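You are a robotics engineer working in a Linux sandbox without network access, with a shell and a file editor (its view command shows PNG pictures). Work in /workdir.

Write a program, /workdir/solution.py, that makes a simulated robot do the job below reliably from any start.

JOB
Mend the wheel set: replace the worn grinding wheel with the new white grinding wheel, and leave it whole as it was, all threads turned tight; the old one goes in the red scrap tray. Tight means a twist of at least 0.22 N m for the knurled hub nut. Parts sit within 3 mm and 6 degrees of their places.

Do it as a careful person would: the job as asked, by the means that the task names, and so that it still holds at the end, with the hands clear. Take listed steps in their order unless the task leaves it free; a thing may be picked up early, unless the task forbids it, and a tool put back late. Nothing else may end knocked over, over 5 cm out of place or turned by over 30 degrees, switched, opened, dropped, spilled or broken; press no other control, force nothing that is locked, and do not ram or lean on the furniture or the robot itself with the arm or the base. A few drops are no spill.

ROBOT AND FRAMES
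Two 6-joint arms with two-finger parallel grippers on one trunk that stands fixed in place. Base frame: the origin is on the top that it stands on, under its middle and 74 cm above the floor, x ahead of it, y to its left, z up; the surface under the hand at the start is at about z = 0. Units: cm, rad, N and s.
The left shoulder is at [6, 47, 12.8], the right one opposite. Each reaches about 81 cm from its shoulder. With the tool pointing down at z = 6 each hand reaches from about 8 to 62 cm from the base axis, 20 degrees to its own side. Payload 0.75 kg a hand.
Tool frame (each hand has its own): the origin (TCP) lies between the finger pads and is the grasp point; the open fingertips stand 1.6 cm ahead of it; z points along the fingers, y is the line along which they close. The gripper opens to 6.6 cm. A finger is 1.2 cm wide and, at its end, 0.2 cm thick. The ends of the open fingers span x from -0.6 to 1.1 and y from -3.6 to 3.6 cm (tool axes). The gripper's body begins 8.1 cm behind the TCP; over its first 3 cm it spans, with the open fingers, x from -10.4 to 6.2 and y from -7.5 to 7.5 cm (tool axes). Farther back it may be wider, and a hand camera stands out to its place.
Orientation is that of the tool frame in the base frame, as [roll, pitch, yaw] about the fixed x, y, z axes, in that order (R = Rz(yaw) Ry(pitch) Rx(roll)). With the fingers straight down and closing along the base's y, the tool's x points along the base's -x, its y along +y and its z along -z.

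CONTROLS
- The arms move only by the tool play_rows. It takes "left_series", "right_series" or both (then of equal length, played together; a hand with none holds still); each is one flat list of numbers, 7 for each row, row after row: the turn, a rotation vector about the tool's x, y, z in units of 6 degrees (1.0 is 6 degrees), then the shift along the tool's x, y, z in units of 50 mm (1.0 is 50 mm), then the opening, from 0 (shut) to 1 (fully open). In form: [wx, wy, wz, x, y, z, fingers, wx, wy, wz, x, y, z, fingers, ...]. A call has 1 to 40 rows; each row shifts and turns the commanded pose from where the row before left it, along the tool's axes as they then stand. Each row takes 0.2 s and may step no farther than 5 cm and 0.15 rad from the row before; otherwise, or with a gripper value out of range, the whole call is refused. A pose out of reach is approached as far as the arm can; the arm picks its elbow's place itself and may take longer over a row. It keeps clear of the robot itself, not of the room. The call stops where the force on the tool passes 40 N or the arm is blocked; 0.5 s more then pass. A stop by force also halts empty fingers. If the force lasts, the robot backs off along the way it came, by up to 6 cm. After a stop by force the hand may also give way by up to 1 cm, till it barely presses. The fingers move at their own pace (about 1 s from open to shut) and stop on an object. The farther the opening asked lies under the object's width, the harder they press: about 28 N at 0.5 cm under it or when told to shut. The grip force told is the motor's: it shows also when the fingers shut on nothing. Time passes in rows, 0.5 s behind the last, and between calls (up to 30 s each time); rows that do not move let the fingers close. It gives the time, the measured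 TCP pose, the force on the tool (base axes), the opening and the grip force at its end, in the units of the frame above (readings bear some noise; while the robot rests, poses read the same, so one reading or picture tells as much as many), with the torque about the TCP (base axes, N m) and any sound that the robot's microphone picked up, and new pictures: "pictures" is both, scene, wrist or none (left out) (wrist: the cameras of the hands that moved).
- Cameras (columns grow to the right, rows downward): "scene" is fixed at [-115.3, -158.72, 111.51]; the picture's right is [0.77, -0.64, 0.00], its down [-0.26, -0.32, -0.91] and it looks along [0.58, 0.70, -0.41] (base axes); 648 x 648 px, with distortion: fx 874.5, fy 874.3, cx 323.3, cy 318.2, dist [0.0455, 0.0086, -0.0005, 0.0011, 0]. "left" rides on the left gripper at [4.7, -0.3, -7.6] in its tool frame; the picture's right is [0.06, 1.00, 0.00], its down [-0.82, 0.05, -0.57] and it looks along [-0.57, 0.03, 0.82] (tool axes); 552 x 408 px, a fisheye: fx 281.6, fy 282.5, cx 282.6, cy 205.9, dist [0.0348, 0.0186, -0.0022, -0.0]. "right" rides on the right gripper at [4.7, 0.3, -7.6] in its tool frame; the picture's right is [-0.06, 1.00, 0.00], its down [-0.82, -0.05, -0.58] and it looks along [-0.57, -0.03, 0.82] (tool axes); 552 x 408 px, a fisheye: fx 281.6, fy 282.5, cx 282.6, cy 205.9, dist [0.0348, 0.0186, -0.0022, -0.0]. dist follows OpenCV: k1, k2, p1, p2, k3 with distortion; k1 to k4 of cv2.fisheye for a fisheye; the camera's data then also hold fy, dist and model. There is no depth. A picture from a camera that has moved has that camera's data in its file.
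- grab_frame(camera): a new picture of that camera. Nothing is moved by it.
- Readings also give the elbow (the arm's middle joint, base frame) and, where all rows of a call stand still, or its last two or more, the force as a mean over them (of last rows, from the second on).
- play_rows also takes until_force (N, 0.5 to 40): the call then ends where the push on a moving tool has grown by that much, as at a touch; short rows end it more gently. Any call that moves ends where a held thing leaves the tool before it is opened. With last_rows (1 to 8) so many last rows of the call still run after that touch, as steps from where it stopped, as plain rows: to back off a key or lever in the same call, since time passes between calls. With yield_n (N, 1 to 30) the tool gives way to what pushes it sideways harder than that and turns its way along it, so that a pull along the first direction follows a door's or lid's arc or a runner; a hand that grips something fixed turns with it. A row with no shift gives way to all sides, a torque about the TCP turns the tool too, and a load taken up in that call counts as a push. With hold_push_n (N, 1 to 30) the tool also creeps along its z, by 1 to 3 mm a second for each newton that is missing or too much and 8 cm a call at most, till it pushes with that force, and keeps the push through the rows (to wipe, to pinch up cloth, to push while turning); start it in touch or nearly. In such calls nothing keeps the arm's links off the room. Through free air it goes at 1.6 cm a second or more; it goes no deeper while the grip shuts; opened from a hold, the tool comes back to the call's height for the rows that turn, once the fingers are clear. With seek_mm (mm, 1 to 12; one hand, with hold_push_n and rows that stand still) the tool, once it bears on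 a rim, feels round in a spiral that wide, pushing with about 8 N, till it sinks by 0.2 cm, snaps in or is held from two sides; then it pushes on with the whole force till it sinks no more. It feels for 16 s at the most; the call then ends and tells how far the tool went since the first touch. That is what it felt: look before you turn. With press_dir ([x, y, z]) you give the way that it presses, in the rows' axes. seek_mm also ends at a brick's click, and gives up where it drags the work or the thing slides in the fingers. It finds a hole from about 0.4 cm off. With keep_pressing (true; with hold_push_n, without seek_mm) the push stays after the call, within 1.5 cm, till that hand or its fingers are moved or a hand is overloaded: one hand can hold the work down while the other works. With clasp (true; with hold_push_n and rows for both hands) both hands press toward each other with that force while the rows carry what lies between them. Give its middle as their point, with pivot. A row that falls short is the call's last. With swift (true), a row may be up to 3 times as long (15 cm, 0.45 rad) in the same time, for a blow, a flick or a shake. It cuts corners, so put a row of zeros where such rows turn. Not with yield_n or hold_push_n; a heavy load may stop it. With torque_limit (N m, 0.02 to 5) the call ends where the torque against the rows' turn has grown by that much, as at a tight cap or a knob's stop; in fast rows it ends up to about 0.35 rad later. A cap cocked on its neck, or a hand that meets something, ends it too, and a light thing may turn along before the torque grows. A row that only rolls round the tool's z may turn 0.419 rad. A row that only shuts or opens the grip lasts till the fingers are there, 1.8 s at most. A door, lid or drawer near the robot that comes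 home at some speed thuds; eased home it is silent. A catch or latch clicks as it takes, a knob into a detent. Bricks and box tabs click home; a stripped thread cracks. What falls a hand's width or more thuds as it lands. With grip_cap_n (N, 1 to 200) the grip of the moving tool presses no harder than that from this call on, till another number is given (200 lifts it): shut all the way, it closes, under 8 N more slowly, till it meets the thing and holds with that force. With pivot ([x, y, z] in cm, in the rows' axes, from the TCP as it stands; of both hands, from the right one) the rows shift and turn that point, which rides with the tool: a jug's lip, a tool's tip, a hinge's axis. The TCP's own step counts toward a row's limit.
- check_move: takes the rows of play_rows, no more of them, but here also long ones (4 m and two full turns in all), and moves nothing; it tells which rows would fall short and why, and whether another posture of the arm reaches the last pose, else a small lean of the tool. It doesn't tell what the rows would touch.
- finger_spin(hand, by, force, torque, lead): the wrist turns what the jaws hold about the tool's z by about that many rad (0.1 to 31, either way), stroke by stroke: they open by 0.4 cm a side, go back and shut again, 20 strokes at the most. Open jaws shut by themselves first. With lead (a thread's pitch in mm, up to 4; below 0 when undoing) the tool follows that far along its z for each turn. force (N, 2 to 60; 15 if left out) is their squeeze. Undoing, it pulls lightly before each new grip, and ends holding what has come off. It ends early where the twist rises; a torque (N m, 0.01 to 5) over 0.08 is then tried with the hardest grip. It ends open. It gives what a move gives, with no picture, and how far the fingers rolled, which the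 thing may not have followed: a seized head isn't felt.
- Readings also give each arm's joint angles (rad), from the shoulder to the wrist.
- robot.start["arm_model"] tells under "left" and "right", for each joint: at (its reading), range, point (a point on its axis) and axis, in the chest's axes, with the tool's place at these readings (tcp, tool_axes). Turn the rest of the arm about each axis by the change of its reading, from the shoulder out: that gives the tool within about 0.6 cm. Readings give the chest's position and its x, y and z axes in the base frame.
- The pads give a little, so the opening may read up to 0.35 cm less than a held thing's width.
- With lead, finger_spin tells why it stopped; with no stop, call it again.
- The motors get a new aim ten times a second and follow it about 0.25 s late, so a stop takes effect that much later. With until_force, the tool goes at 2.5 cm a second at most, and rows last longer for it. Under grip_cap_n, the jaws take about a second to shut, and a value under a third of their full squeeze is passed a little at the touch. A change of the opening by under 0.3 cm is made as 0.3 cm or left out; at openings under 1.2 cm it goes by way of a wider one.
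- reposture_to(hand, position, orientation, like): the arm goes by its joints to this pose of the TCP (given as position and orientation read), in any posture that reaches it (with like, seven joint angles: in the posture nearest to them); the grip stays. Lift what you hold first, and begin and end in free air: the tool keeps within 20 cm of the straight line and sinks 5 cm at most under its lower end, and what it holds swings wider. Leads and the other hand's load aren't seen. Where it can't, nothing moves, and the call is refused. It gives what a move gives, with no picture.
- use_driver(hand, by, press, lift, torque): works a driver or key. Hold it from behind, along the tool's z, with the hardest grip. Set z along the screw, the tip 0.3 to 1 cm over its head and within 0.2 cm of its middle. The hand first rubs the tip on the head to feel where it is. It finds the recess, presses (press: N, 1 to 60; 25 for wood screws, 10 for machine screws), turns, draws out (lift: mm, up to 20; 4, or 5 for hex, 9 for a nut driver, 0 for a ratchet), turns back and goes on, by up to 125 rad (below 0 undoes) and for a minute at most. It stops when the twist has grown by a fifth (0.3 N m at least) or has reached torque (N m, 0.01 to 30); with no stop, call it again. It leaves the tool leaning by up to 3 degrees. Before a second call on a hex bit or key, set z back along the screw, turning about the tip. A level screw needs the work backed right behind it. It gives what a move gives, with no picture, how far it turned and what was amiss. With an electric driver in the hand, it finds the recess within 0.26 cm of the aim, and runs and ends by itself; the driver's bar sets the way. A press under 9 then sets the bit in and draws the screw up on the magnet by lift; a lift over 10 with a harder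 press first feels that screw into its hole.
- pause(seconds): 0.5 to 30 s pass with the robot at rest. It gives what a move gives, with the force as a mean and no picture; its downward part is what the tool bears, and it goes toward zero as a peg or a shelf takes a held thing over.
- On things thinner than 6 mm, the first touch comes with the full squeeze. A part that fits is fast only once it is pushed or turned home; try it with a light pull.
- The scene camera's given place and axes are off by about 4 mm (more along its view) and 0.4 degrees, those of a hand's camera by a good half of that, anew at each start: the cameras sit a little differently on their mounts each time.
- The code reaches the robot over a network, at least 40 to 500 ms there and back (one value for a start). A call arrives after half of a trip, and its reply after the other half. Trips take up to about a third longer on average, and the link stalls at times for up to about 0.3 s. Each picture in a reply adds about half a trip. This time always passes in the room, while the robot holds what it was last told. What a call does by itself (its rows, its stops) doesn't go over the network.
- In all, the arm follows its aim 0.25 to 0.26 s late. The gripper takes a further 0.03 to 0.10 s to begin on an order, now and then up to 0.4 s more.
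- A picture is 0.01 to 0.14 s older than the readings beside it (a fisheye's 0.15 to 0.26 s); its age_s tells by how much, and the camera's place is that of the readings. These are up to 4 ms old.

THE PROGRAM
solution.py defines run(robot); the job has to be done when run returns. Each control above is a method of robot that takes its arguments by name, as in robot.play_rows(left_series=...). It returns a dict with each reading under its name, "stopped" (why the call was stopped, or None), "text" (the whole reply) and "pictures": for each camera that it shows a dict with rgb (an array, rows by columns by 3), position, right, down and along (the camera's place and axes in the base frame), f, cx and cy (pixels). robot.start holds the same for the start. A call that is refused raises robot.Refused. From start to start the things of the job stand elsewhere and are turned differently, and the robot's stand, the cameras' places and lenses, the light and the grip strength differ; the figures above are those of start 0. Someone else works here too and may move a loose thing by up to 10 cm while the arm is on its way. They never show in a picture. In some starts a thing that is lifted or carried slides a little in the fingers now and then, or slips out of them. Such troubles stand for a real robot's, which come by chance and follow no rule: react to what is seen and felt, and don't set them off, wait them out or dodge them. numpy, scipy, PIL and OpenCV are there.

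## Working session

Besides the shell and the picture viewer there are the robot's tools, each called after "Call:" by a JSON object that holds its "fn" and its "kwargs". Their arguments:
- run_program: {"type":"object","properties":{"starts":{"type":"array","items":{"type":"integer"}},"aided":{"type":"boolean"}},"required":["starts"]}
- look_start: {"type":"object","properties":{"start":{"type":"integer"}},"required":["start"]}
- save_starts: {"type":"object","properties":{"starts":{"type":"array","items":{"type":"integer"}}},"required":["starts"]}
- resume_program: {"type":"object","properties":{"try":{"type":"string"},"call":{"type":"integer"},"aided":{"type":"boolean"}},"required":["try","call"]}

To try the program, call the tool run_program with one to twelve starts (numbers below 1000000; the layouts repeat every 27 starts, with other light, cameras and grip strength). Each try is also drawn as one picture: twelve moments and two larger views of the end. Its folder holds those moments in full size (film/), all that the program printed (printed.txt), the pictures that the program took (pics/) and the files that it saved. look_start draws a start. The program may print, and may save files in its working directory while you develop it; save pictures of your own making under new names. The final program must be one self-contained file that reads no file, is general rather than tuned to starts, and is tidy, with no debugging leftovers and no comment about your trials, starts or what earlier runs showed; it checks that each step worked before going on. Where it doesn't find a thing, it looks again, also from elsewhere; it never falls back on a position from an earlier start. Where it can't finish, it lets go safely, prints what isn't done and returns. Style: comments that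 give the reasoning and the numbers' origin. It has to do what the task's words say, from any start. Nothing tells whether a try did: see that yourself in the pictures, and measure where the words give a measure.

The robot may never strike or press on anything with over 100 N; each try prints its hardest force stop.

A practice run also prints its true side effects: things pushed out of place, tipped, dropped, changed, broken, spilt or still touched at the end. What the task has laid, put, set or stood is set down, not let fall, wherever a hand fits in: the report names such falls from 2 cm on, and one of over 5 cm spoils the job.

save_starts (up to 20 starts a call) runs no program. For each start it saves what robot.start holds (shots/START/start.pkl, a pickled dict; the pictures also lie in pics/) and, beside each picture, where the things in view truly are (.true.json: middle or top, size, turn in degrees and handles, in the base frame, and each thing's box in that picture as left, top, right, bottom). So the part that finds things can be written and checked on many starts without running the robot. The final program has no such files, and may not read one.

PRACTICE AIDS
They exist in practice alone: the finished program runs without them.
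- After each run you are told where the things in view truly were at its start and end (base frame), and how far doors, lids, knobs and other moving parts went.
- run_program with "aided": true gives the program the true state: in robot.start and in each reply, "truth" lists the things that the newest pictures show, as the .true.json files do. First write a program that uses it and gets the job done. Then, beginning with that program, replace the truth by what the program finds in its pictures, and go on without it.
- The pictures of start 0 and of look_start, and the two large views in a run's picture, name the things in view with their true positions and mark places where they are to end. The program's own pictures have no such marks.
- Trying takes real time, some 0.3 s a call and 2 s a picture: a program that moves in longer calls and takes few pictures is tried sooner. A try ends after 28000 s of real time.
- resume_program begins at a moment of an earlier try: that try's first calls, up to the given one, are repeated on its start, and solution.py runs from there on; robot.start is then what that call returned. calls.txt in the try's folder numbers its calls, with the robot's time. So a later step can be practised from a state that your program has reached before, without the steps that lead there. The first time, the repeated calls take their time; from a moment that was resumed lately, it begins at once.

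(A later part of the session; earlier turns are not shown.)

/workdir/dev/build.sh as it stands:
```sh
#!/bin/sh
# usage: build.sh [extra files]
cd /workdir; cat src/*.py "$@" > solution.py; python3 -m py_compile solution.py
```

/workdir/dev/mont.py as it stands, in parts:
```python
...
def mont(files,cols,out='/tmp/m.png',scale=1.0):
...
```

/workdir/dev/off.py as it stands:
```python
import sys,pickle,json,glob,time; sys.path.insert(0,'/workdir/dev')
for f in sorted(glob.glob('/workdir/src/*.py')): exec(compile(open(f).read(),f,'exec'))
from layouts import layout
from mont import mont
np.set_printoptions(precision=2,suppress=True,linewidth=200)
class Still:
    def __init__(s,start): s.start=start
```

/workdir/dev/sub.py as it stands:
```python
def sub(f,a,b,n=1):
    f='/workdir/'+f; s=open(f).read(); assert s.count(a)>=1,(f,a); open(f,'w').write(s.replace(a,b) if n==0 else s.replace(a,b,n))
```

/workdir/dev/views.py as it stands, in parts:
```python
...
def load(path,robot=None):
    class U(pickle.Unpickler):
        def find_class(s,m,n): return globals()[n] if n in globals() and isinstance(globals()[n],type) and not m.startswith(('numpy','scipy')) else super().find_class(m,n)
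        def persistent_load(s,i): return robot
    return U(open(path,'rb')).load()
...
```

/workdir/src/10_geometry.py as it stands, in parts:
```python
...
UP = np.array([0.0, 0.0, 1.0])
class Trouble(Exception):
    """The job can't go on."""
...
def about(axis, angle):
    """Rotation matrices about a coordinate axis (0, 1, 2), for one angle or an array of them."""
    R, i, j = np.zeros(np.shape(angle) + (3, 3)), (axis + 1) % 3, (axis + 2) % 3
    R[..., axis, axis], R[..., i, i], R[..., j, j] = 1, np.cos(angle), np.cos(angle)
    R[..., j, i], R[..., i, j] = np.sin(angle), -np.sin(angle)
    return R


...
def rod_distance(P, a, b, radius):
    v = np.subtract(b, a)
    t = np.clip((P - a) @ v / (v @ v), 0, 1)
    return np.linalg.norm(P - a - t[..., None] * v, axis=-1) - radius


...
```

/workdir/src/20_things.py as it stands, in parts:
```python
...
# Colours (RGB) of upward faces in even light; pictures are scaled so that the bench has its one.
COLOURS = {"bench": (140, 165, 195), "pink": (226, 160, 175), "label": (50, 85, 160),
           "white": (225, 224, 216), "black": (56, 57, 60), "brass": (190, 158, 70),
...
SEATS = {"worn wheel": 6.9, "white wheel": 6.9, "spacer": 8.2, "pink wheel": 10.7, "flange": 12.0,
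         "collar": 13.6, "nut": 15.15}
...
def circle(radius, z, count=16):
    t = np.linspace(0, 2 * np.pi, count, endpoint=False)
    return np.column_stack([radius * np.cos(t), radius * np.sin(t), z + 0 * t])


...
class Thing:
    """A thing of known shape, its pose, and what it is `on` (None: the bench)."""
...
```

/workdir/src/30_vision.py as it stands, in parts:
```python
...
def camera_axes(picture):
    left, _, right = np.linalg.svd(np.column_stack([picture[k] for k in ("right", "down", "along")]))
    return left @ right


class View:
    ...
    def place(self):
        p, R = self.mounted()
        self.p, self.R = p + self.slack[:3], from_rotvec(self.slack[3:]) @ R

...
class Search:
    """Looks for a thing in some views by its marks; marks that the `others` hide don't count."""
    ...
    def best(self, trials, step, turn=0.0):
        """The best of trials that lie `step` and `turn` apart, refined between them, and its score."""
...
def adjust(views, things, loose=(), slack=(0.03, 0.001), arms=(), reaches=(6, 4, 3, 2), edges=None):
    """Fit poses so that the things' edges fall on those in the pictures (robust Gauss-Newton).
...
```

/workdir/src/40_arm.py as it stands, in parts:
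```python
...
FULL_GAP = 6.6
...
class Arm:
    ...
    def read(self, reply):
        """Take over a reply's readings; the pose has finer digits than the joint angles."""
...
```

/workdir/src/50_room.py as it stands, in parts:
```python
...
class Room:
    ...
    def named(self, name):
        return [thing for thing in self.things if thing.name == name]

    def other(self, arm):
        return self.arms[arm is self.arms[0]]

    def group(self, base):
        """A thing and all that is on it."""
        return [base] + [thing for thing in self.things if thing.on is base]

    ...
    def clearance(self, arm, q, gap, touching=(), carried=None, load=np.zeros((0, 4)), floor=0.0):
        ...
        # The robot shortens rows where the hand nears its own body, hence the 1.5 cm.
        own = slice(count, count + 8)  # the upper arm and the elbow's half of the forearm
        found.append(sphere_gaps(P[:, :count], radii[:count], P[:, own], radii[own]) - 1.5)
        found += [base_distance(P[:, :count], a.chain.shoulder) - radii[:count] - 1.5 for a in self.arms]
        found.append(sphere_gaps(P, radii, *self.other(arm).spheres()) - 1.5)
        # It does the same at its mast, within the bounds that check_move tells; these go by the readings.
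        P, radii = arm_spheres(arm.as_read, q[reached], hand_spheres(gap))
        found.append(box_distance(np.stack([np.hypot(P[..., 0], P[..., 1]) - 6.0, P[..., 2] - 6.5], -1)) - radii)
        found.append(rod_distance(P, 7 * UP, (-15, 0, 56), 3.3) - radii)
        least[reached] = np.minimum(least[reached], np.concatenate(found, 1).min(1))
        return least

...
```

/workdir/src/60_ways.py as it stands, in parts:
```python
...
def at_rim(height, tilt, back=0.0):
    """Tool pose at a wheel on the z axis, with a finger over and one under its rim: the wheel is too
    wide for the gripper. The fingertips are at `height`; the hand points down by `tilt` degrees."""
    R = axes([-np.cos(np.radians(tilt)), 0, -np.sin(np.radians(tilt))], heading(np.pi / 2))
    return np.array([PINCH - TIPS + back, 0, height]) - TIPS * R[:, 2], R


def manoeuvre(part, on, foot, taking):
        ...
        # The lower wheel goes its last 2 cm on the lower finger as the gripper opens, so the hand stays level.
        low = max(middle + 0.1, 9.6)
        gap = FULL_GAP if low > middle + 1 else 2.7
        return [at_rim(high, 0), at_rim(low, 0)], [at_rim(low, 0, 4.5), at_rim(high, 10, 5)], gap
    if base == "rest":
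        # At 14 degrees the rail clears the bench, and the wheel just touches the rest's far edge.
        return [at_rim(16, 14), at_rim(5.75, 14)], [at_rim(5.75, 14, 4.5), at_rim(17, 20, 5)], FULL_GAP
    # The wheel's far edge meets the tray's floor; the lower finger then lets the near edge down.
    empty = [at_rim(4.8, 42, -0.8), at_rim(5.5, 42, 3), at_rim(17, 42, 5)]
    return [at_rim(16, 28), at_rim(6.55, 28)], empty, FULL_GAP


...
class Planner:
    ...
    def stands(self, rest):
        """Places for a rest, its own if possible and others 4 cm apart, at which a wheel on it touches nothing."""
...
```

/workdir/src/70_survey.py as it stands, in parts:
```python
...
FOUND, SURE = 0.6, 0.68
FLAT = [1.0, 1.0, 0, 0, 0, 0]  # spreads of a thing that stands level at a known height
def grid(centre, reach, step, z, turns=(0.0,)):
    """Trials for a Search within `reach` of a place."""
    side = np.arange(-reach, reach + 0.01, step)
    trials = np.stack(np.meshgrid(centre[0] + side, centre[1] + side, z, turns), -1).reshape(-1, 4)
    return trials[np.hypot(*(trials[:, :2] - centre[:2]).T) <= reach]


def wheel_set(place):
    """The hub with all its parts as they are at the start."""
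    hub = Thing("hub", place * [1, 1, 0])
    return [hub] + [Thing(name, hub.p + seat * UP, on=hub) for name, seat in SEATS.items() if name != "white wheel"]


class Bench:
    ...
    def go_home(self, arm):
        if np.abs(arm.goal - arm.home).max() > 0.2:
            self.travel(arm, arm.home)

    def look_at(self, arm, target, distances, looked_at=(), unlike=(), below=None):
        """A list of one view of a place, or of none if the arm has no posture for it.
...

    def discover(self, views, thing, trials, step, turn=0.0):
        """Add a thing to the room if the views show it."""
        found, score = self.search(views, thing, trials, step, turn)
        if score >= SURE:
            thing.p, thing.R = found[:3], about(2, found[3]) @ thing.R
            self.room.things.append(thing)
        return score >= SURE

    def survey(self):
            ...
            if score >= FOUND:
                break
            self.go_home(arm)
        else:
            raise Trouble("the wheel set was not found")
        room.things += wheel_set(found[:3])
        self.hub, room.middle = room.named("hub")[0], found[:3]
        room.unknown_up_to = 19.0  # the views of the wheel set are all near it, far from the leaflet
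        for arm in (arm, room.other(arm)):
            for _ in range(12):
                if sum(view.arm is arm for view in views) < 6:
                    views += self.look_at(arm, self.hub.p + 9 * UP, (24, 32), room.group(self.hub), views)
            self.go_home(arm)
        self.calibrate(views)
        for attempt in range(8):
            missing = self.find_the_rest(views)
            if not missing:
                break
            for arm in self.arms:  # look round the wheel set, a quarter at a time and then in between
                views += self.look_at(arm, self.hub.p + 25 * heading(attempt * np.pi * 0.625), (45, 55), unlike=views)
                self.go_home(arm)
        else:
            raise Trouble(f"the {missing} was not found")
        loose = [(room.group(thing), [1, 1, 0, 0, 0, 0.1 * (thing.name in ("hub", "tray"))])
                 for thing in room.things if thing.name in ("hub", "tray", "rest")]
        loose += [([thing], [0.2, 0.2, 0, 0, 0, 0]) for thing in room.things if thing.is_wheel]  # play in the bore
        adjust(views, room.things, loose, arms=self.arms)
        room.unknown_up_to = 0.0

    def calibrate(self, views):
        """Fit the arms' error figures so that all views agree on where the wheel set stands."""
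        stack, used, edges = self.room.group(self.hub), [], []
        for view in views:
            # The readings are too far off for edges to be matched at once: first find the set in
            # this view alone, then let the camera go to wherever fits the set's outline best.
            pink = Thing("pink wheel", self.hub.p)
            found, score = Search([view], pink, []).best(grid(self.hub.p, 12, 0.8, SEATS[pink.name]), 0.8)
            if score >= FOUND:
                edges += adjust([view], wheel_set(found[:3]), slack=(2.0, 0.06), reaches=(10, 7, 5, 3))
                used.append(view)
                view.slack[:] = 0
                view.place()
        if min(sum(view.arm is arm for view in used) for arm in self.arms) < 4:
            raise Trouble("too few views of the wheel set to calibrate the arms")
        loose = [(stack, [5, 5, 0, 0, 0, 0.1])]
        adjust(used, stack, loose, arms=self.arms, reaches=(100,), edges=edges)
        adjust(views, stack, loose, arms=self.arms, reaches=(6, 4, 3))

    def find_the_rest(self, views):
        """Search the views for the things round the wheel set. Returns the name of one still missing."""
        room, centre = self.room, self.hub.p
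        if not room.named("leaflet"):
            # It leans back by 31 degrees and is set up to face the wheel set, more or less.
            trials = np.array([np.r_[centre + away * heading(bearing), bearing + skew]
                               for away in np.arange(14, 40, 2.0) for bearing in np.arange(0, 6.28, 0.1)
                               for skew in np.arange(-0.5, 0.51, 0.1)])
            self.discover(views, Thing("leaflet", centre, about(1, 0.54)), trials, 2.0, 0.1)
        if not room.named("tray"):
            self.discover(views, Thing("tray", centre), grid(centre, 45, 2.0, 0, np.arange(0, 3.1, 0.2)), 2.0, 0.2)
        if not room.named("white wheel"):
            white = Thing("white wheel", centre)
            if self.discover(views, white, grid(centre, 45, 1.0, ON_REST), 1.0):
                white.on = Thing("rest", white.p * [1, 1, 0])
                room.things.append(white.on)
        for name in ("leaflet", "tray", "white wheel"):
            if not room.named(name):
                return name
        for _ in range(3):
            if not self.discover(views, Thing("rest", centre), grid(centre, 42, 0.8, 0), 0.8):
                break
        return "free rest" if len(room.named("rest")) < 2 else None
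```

View /tmp/m.png

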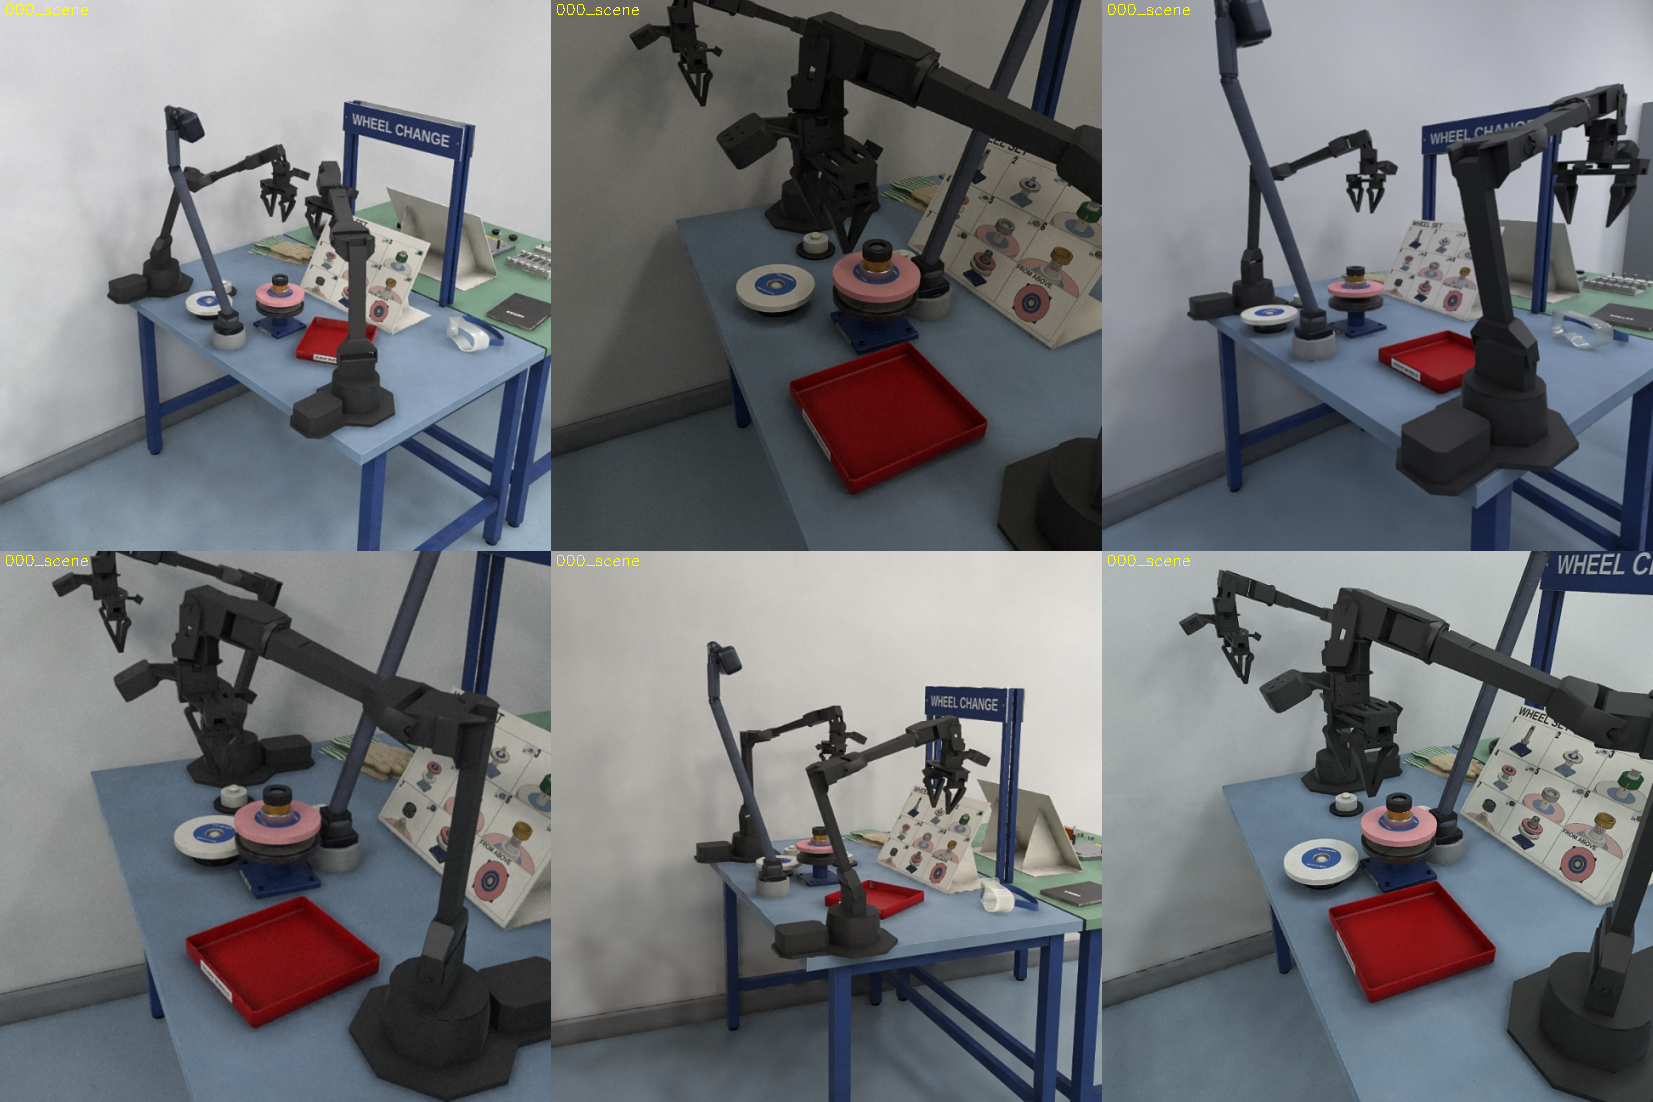

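```bash
cd /workdir; cat > /tmp/e.py <<'EOF'
exec(open('/workdir/dev/sub.py').read())
sub('src/50_room.py','''        found.append(rod_distance(P, 7 * UP, (-15, 0, 56), 3.3) - radii)
''','''        found.append(rod_distance(P, 7 * UP, (-15, 0, 56), 3.3) - radii)
        found.append(rod_distance(P, (-13, 0, 61), (-13, 0, 70), 9.0) - radii)  # the head on the mast
''')
s=open('/workdir/src/20_things.py').read()
a=s.index('COLOURS = {'); b=s.index('def disc')
s=s[:a]+'''COLOURS = {"bench": (140, 165, 195), "pink": (255, 188, 200), "label": (76, 110, 190),
           "white": (246, 249, 246), "black": (62, 64, 69), "brass": (192, 166, 80),
           "steel": (184, 189, 197), "green": (68, 140, 96), "tan": (172, 174, 170),
           "soot": (88, 90, 93), "faded": (112, 130, 164), "blue": (25, 45, 100),
           "red": (140, 27, 31), "grey": (130, 130, 128), "paper": (215, 210, 200)}


'''+s[b:]
open('/workdir/src/20_things.py','w').write(s)
sub('src/60_ways.py','''    empty = [at_rim(4.8, 42, -0.8), at_rim(5.5, 42, 3), at_rim(17, 42, 5)]
    return [at_rim(16, 28), at_rim(6.55, 28)], empty, FULL_GAP''','''    # That brings the wheel 2 to 3 cm toward the hand, so it is put in 2 cm beyond the middle.
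    empty = [at_rim(3.9, 50, -2.6), at_rim(4.9, 50, 1.2), at_rim(17, 45, 4)]
    return [at_rim(16, 28, -1), at_rim(6.55, 28, -2)], empty, FULL_GAP''')
sub('src/70_survey.py','''        loose = [(room.group(thing), [1, 1, 0''','''        self.turn_tray(views)
        loose = [(room.group(thing), [1, 1, 0''')
sub('src/70_survey.py','''    def calibrate(self, views):''','''    def turn_tray(self, views):
        """The tray is so nearly square that it takes its edges to tell the long side from the short one."""
        (tray,), fits = self.room.named("tray"), []
        for pose in [(tray.p, about(2, turn) @ tray.R) for turn in (0, np.pi / 2)]:
            tray.p, tray.R = pose
            edges = adjust(views, self.room.things, [([tray], FLAT[:5] + [0.1])], reaches=(10, 6, 4, 3))
            index = self.room.things.index(tray)
            fits.append((sum(found.weight[found.thing == index].sum() for found in edges), tray.p, tray.R))
        _, tray.p, tray.R = max(fits, key=lambda fit: fit[0])

    def calibrate(self, views):''')
EOF
python3 /tmp/e.py; cat > /tmp/t.py <<'EOF'
exec(open('/workdir/dev/off.py').read())
fs=[]
for n in (0,12,19,7):
    f='/workdir/shots/%d/pics/000_scene'%n; c=json.load(open(f+'.json')); im=cv2.imread(f+'.png'); R=camera_axes(c)
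    for z in (61,70):
        X=(np.array([-13,0,z])-c['position'])@R; cv2.circle(im,(int(X[0]/X[2]*c['f']+c['cx']),int(X[1]/X[2]*c['f']+c['cy'])),int(9/X[2]*c['f']),(0,255,0))
    cv2.imwrite('/tmp/s%d.png'%n,im[:330]); fs.append('/tmp/s%d.png'%n)
import os; os.system('python3 /workdir/dev/mont.py 2 0.8 '+' '.join(fs))
EOF
python3 /tmp/t.py; cat dev/t_supp.py | head -30; ls dev
```

```text
exec(open('/workdir/dev/views.py').read())
for run in sys.argv[1:]:
  seen={}
  for f,job,v,th,true in views(run,'refind'):
    if true is None or seen.get(th.name,0)>2: continue
    seen[th.name]=seen.get(th.name,0)+1
    T=job.room.things
    def supp():
        v.slack[:]=0; v.place()
        e,=adjust([v],T,[([th],FLAT)],reaches=(12,8,5,3,2)); w=e.weight[e.thing==T.index(th)]
        return '%.2f/%d'%(w.mean() if len(w) else 0,len(w))
    step=min(th.radius/5,1.5); p0=th.p.copy(); on=th.on
    out='%.2f %s'%(Search([v],th,T).scores(np.r_[p0,0])[0],supp())
    if th.name not in ('tray','rest'):
      job.room.arms=job.arms
      for th.on,trials in Job.lying_places(job,th,step):
        trials=trials[np.hypot(*(trials[:,:2]-true[:2]).T)>th.radius+1]
        if not len(trials): continue
        found,score=job.search([v],th,trials,step)
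        if score>0.55 and np.linalg.norm(found[:2]-true[:2])>th.radius: th.p=found[:3]; out+='  | false %.2f %s'%(score,supp())
    print(f[-24:],out,flush=True)
anal.py
anal2.py
base0.py
base1.py
build.sh
cam0.py
coll0.py
dbg.py
dims.py
exp1.py
exp10.py
exp2.py
exp3.py
exp4.py
exp5.py
exp6.py
exp7.py
exp8.py
exp9.py
exp_common.py
exp_mast.py
feas.py
fitlog.py
kin.py
layouts.py
ld.py
mock.py
mont.py
off.py
r_job.py
r_survey.py
rec.py
servo.py
servo2.py
sub.py
summ.sh
t_col.py
t_elbow.py
t_grip.py
t_map.py
t_mast.py
t_mast2.py
t_plan.py
t_ring.py
t_servo.py
t_sites.py
t_supp.py
t_surv.py
t_why.py
t_worn.py
views.py
vis1.py
why.py
```

View /tmp/m.png

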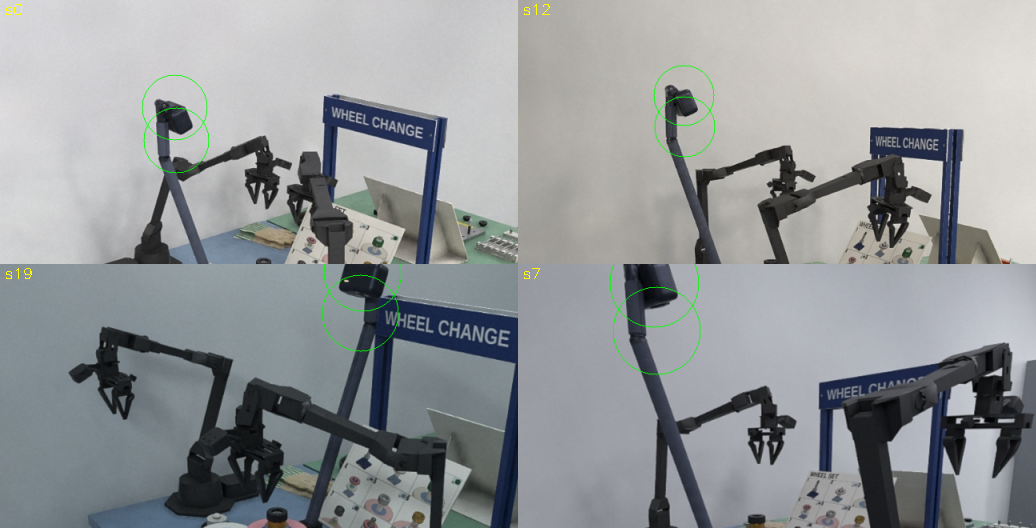

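```bash
cd /workdir; cat > /tmp/e.py <<'EOF'
exec(open('/workdir/dev/sub.py').read())
s=open('/workdir/src/70_survey.py').read()
a=s.index('        for arm in (arm, room.other(arm)):'); b=s.index('        for attempt in range(8):\n            missing')
s=s[:a]+'''        views += self.calibrate(arm)
'''+s[b:]
a=s.index('    def calibrate(self'); b=s.index('    def find_the_rest')
s=s[:a]+'''    def calibrate(self, first):
        """Fit the arms' error figures so that six unlike views from each hand agree on where the
        wheel set stands. Returns those views."""
        stack, views, used, edges = self.room.group(self.hub), [], [], []
        for arm in (first, self.room.other(first)):
            for _ in range(14):
                if sum(view.arm is arm for view in used) == 6:
                    break
                for view in self.look_at(arm, self.hub.p + 9 * UP, (24, 32), stack, views):
                    views.append(view)
                    # The readings are too far off for edges to be matched at once: first find the set in
                    # this view alone, then let the camera go to wherever fits the set's outline best.
                    pink = Thing("pink wheel", self.hub.p)
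                    found, score = Search([view], pink, []).best(grid(pink.p, 12, 0.8, SEATS[pink.name]), 0.8)
                    if score >= FOUND:
                        edges += adjust([view], wheel_set(found[:3]), slack=(2.0, 0.06), reaches=(10, 7, 5, 3))
                        used.append(view)
                        view.slack[:] = 0
                        view.place()
            self.go_home(arm)
            if sum(view.arm is arm for view in used) < 4:
                raise Trouble(f"the {arm.side} hand got too few views of the wheel set to be calibrated")
        loose = [(stack, [5, 5, 0, 0, 0, 0.1])]
        adjust(used, stack, loose, arms=self.arms, reaches=(100,), edges=edges)
        adjust(used, stack, loose, arms=self.arms, reaches=(6, 4, 3))
        return used

'''+s[b:]
open('/workdir/src/70_survey.py','w').write(s)
EOF
python3 /tmp/e.py; sed -n '/def survey/,/def turn_tray/p' src/70_survey.py; export OMP_NUM_THREADS=1 OPENBLAS_NUM_THREADS=1; timeout 570 python3 dev/t_plan.py $(seq 0 26) | sed 's/|.*wo:/wo:/; s/sp:.*  //'
```

```text
    def survey(self):
        """Find all things and calibrate both arms by them."""
        room, middle = self.room, self.room.middle + 8 * UP
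        room.unknown_up_to = 27.0  # the tallest thing on the bench is the leaflet
        for arm in self.arms:
            self.go_home(arm)
        views = []
        for arm in self.arms * 3:
            views += self.look_at(arm, middle, (34, 40), unlike=views)
            pink = Thing("pink wheel", middle)
            found, score = self.search(views[-1:], pink, grid(middle, 30, 1.0, SEATS[pink.name]), 1.0)
            if score >= FOUND:
                break
            self.go_home(arm)
        else:
            raise Trouble("the wheel set was not found")
        room.things += wheel_set(found[:3])
        self.hub, room.middle = room.named("hub")[0], found[:3]
        room.unknown_up_to = 19.0  # the views of the wheel set are all near it, far from the leaflet
        views += self.calibrate(arm)
        for attempt in range(8):
            missing = self.find_the_rest(views)
            if not missing:
                break
            for arm in self.arms:  # look round the wheel set, a quarter at a time and then in between
                views += self.look_at(arm, self.hub.p + 25 * heading(attempt * np.pi * 0.625), (45, 55), unlike=views)
                self.go_home(arm)
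        else:
            raise Trouble(f"the {missing} was not found")
        self.turn_tray(views)
        loose = [(room.group(thing), [1, 1, 0, 0, 0, 0.1 * (thing.name in ("hub", "tray"))])
                 for thing in room.things if thing.name in ("hub", "tray", "rest")]
        loose += [([thing], [0.2, 0.2, 0, 0, 0, 0]) for thing in room.things if thing.is_wheel]  # play in the bore
        adjust(views, room.things, loose, arms=self.arms)
        room.unknown_up_to = 0.0

    def turn_tray(self, views):
 0 rest [33.  13.5] wo:r2.1/2.4 wh:l1.4/2.2 8s
 1 rest [ 11.  -28.5] wo:l2.4/2.5 wh:r2.5/2.4 8s
 2 rest [33.  23.5] wo:r1.9/1.9 wh:l1.7/1.8 6s
 3 rest [ -3.  -13.5] wo:l1.7/2.5 wh:r2.5/2.5 9s
 4 rest [28.  18.5] wo:r2.1/2.4 wh:l2.5/2.1 6s
 5 rest [33.  23.5] wo:r1.6/2.5 wh:l2.2/1.8 7s
 6 rest [33.  23.5] wo:r1.3/2.5 wh:l2.0/1.8 9s
 7 rest [33.  23.5] wo:r1.5/2.5 wh:l2.0/1.8 8s
 8 rest [33.  23.5] wo:r0.9/2.5 wh:l2.3/1.8 10s
 9 rest [33.  18.5] wo:r0.9/2.5 wh:l1.8/1.8 11s
10 rest [28.  18.5] wo:r0.9/2.5 wh:l1.1/1.8 9s
11 rest [33.  23.5] wo:r1.7/2.5 wh:l2.5/2.5 8s
12 rest [33.  23.5] wo:r2.1/2.5 wh:l1.8/1.8 8s
13 rest [28.  18.5] wo:r1.7/2.3 wh:l1.3/0.8 9s
14 rest [33.  23.5] wo:r2.1/2.5 wh:l2.1/1.8 9s
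15 rest [28.  18.5] wo:r1.1/2.3 wh:l0.7/1.8 9s
16 rest [33.  23.5] wo:r1.5/2.5 wh:l2.5/2.5 7s
17 rest [ 11.  -28.5] wo:l1.9/2.5 wh:r2.5/2.4 11s
18 rest [28.  18.5] wo:r2.3/2.5 wh:l1.2/1.8 8s
19 rest [ -3.  -13.5] wo:l2.2/2.5 wh:r2.5/2.1 21s
20 rest [33.  23.5] wo:r1.6/2.5 wh:l2.4/1.8 9s
21 rest [ -3.  -13.5] wo:l1.7/2.5 wh:r2.5/1.8 12s
22 rest [ -3.  -13.5] wo:l1.7/2.5 wh:r2.5/2.5 9s
23 rest [28.  18.5] wo:r1.7/2.4 wh:l2.5/2.3 7s
24 rest [ -3.  -13.5] wo:l1.5/2.5 wh:r2.5/2.5 13s
25 rest [ -3.  -13.5] wo:l2.0/2.5 wh:r2.5/2.5 12s
26 rest [28.  18.5] wo:r0.8/2.5 wh:l1.2/0.8 8s
```

```bash
cd /workdir; sed -i 's/views += self.calibrate(arm)/views = self.calibrate(arm)/' src/70_survey.py; sh dev/build.sh dev/dbg.py dev/r_job.py
```

```text
(no output)
```

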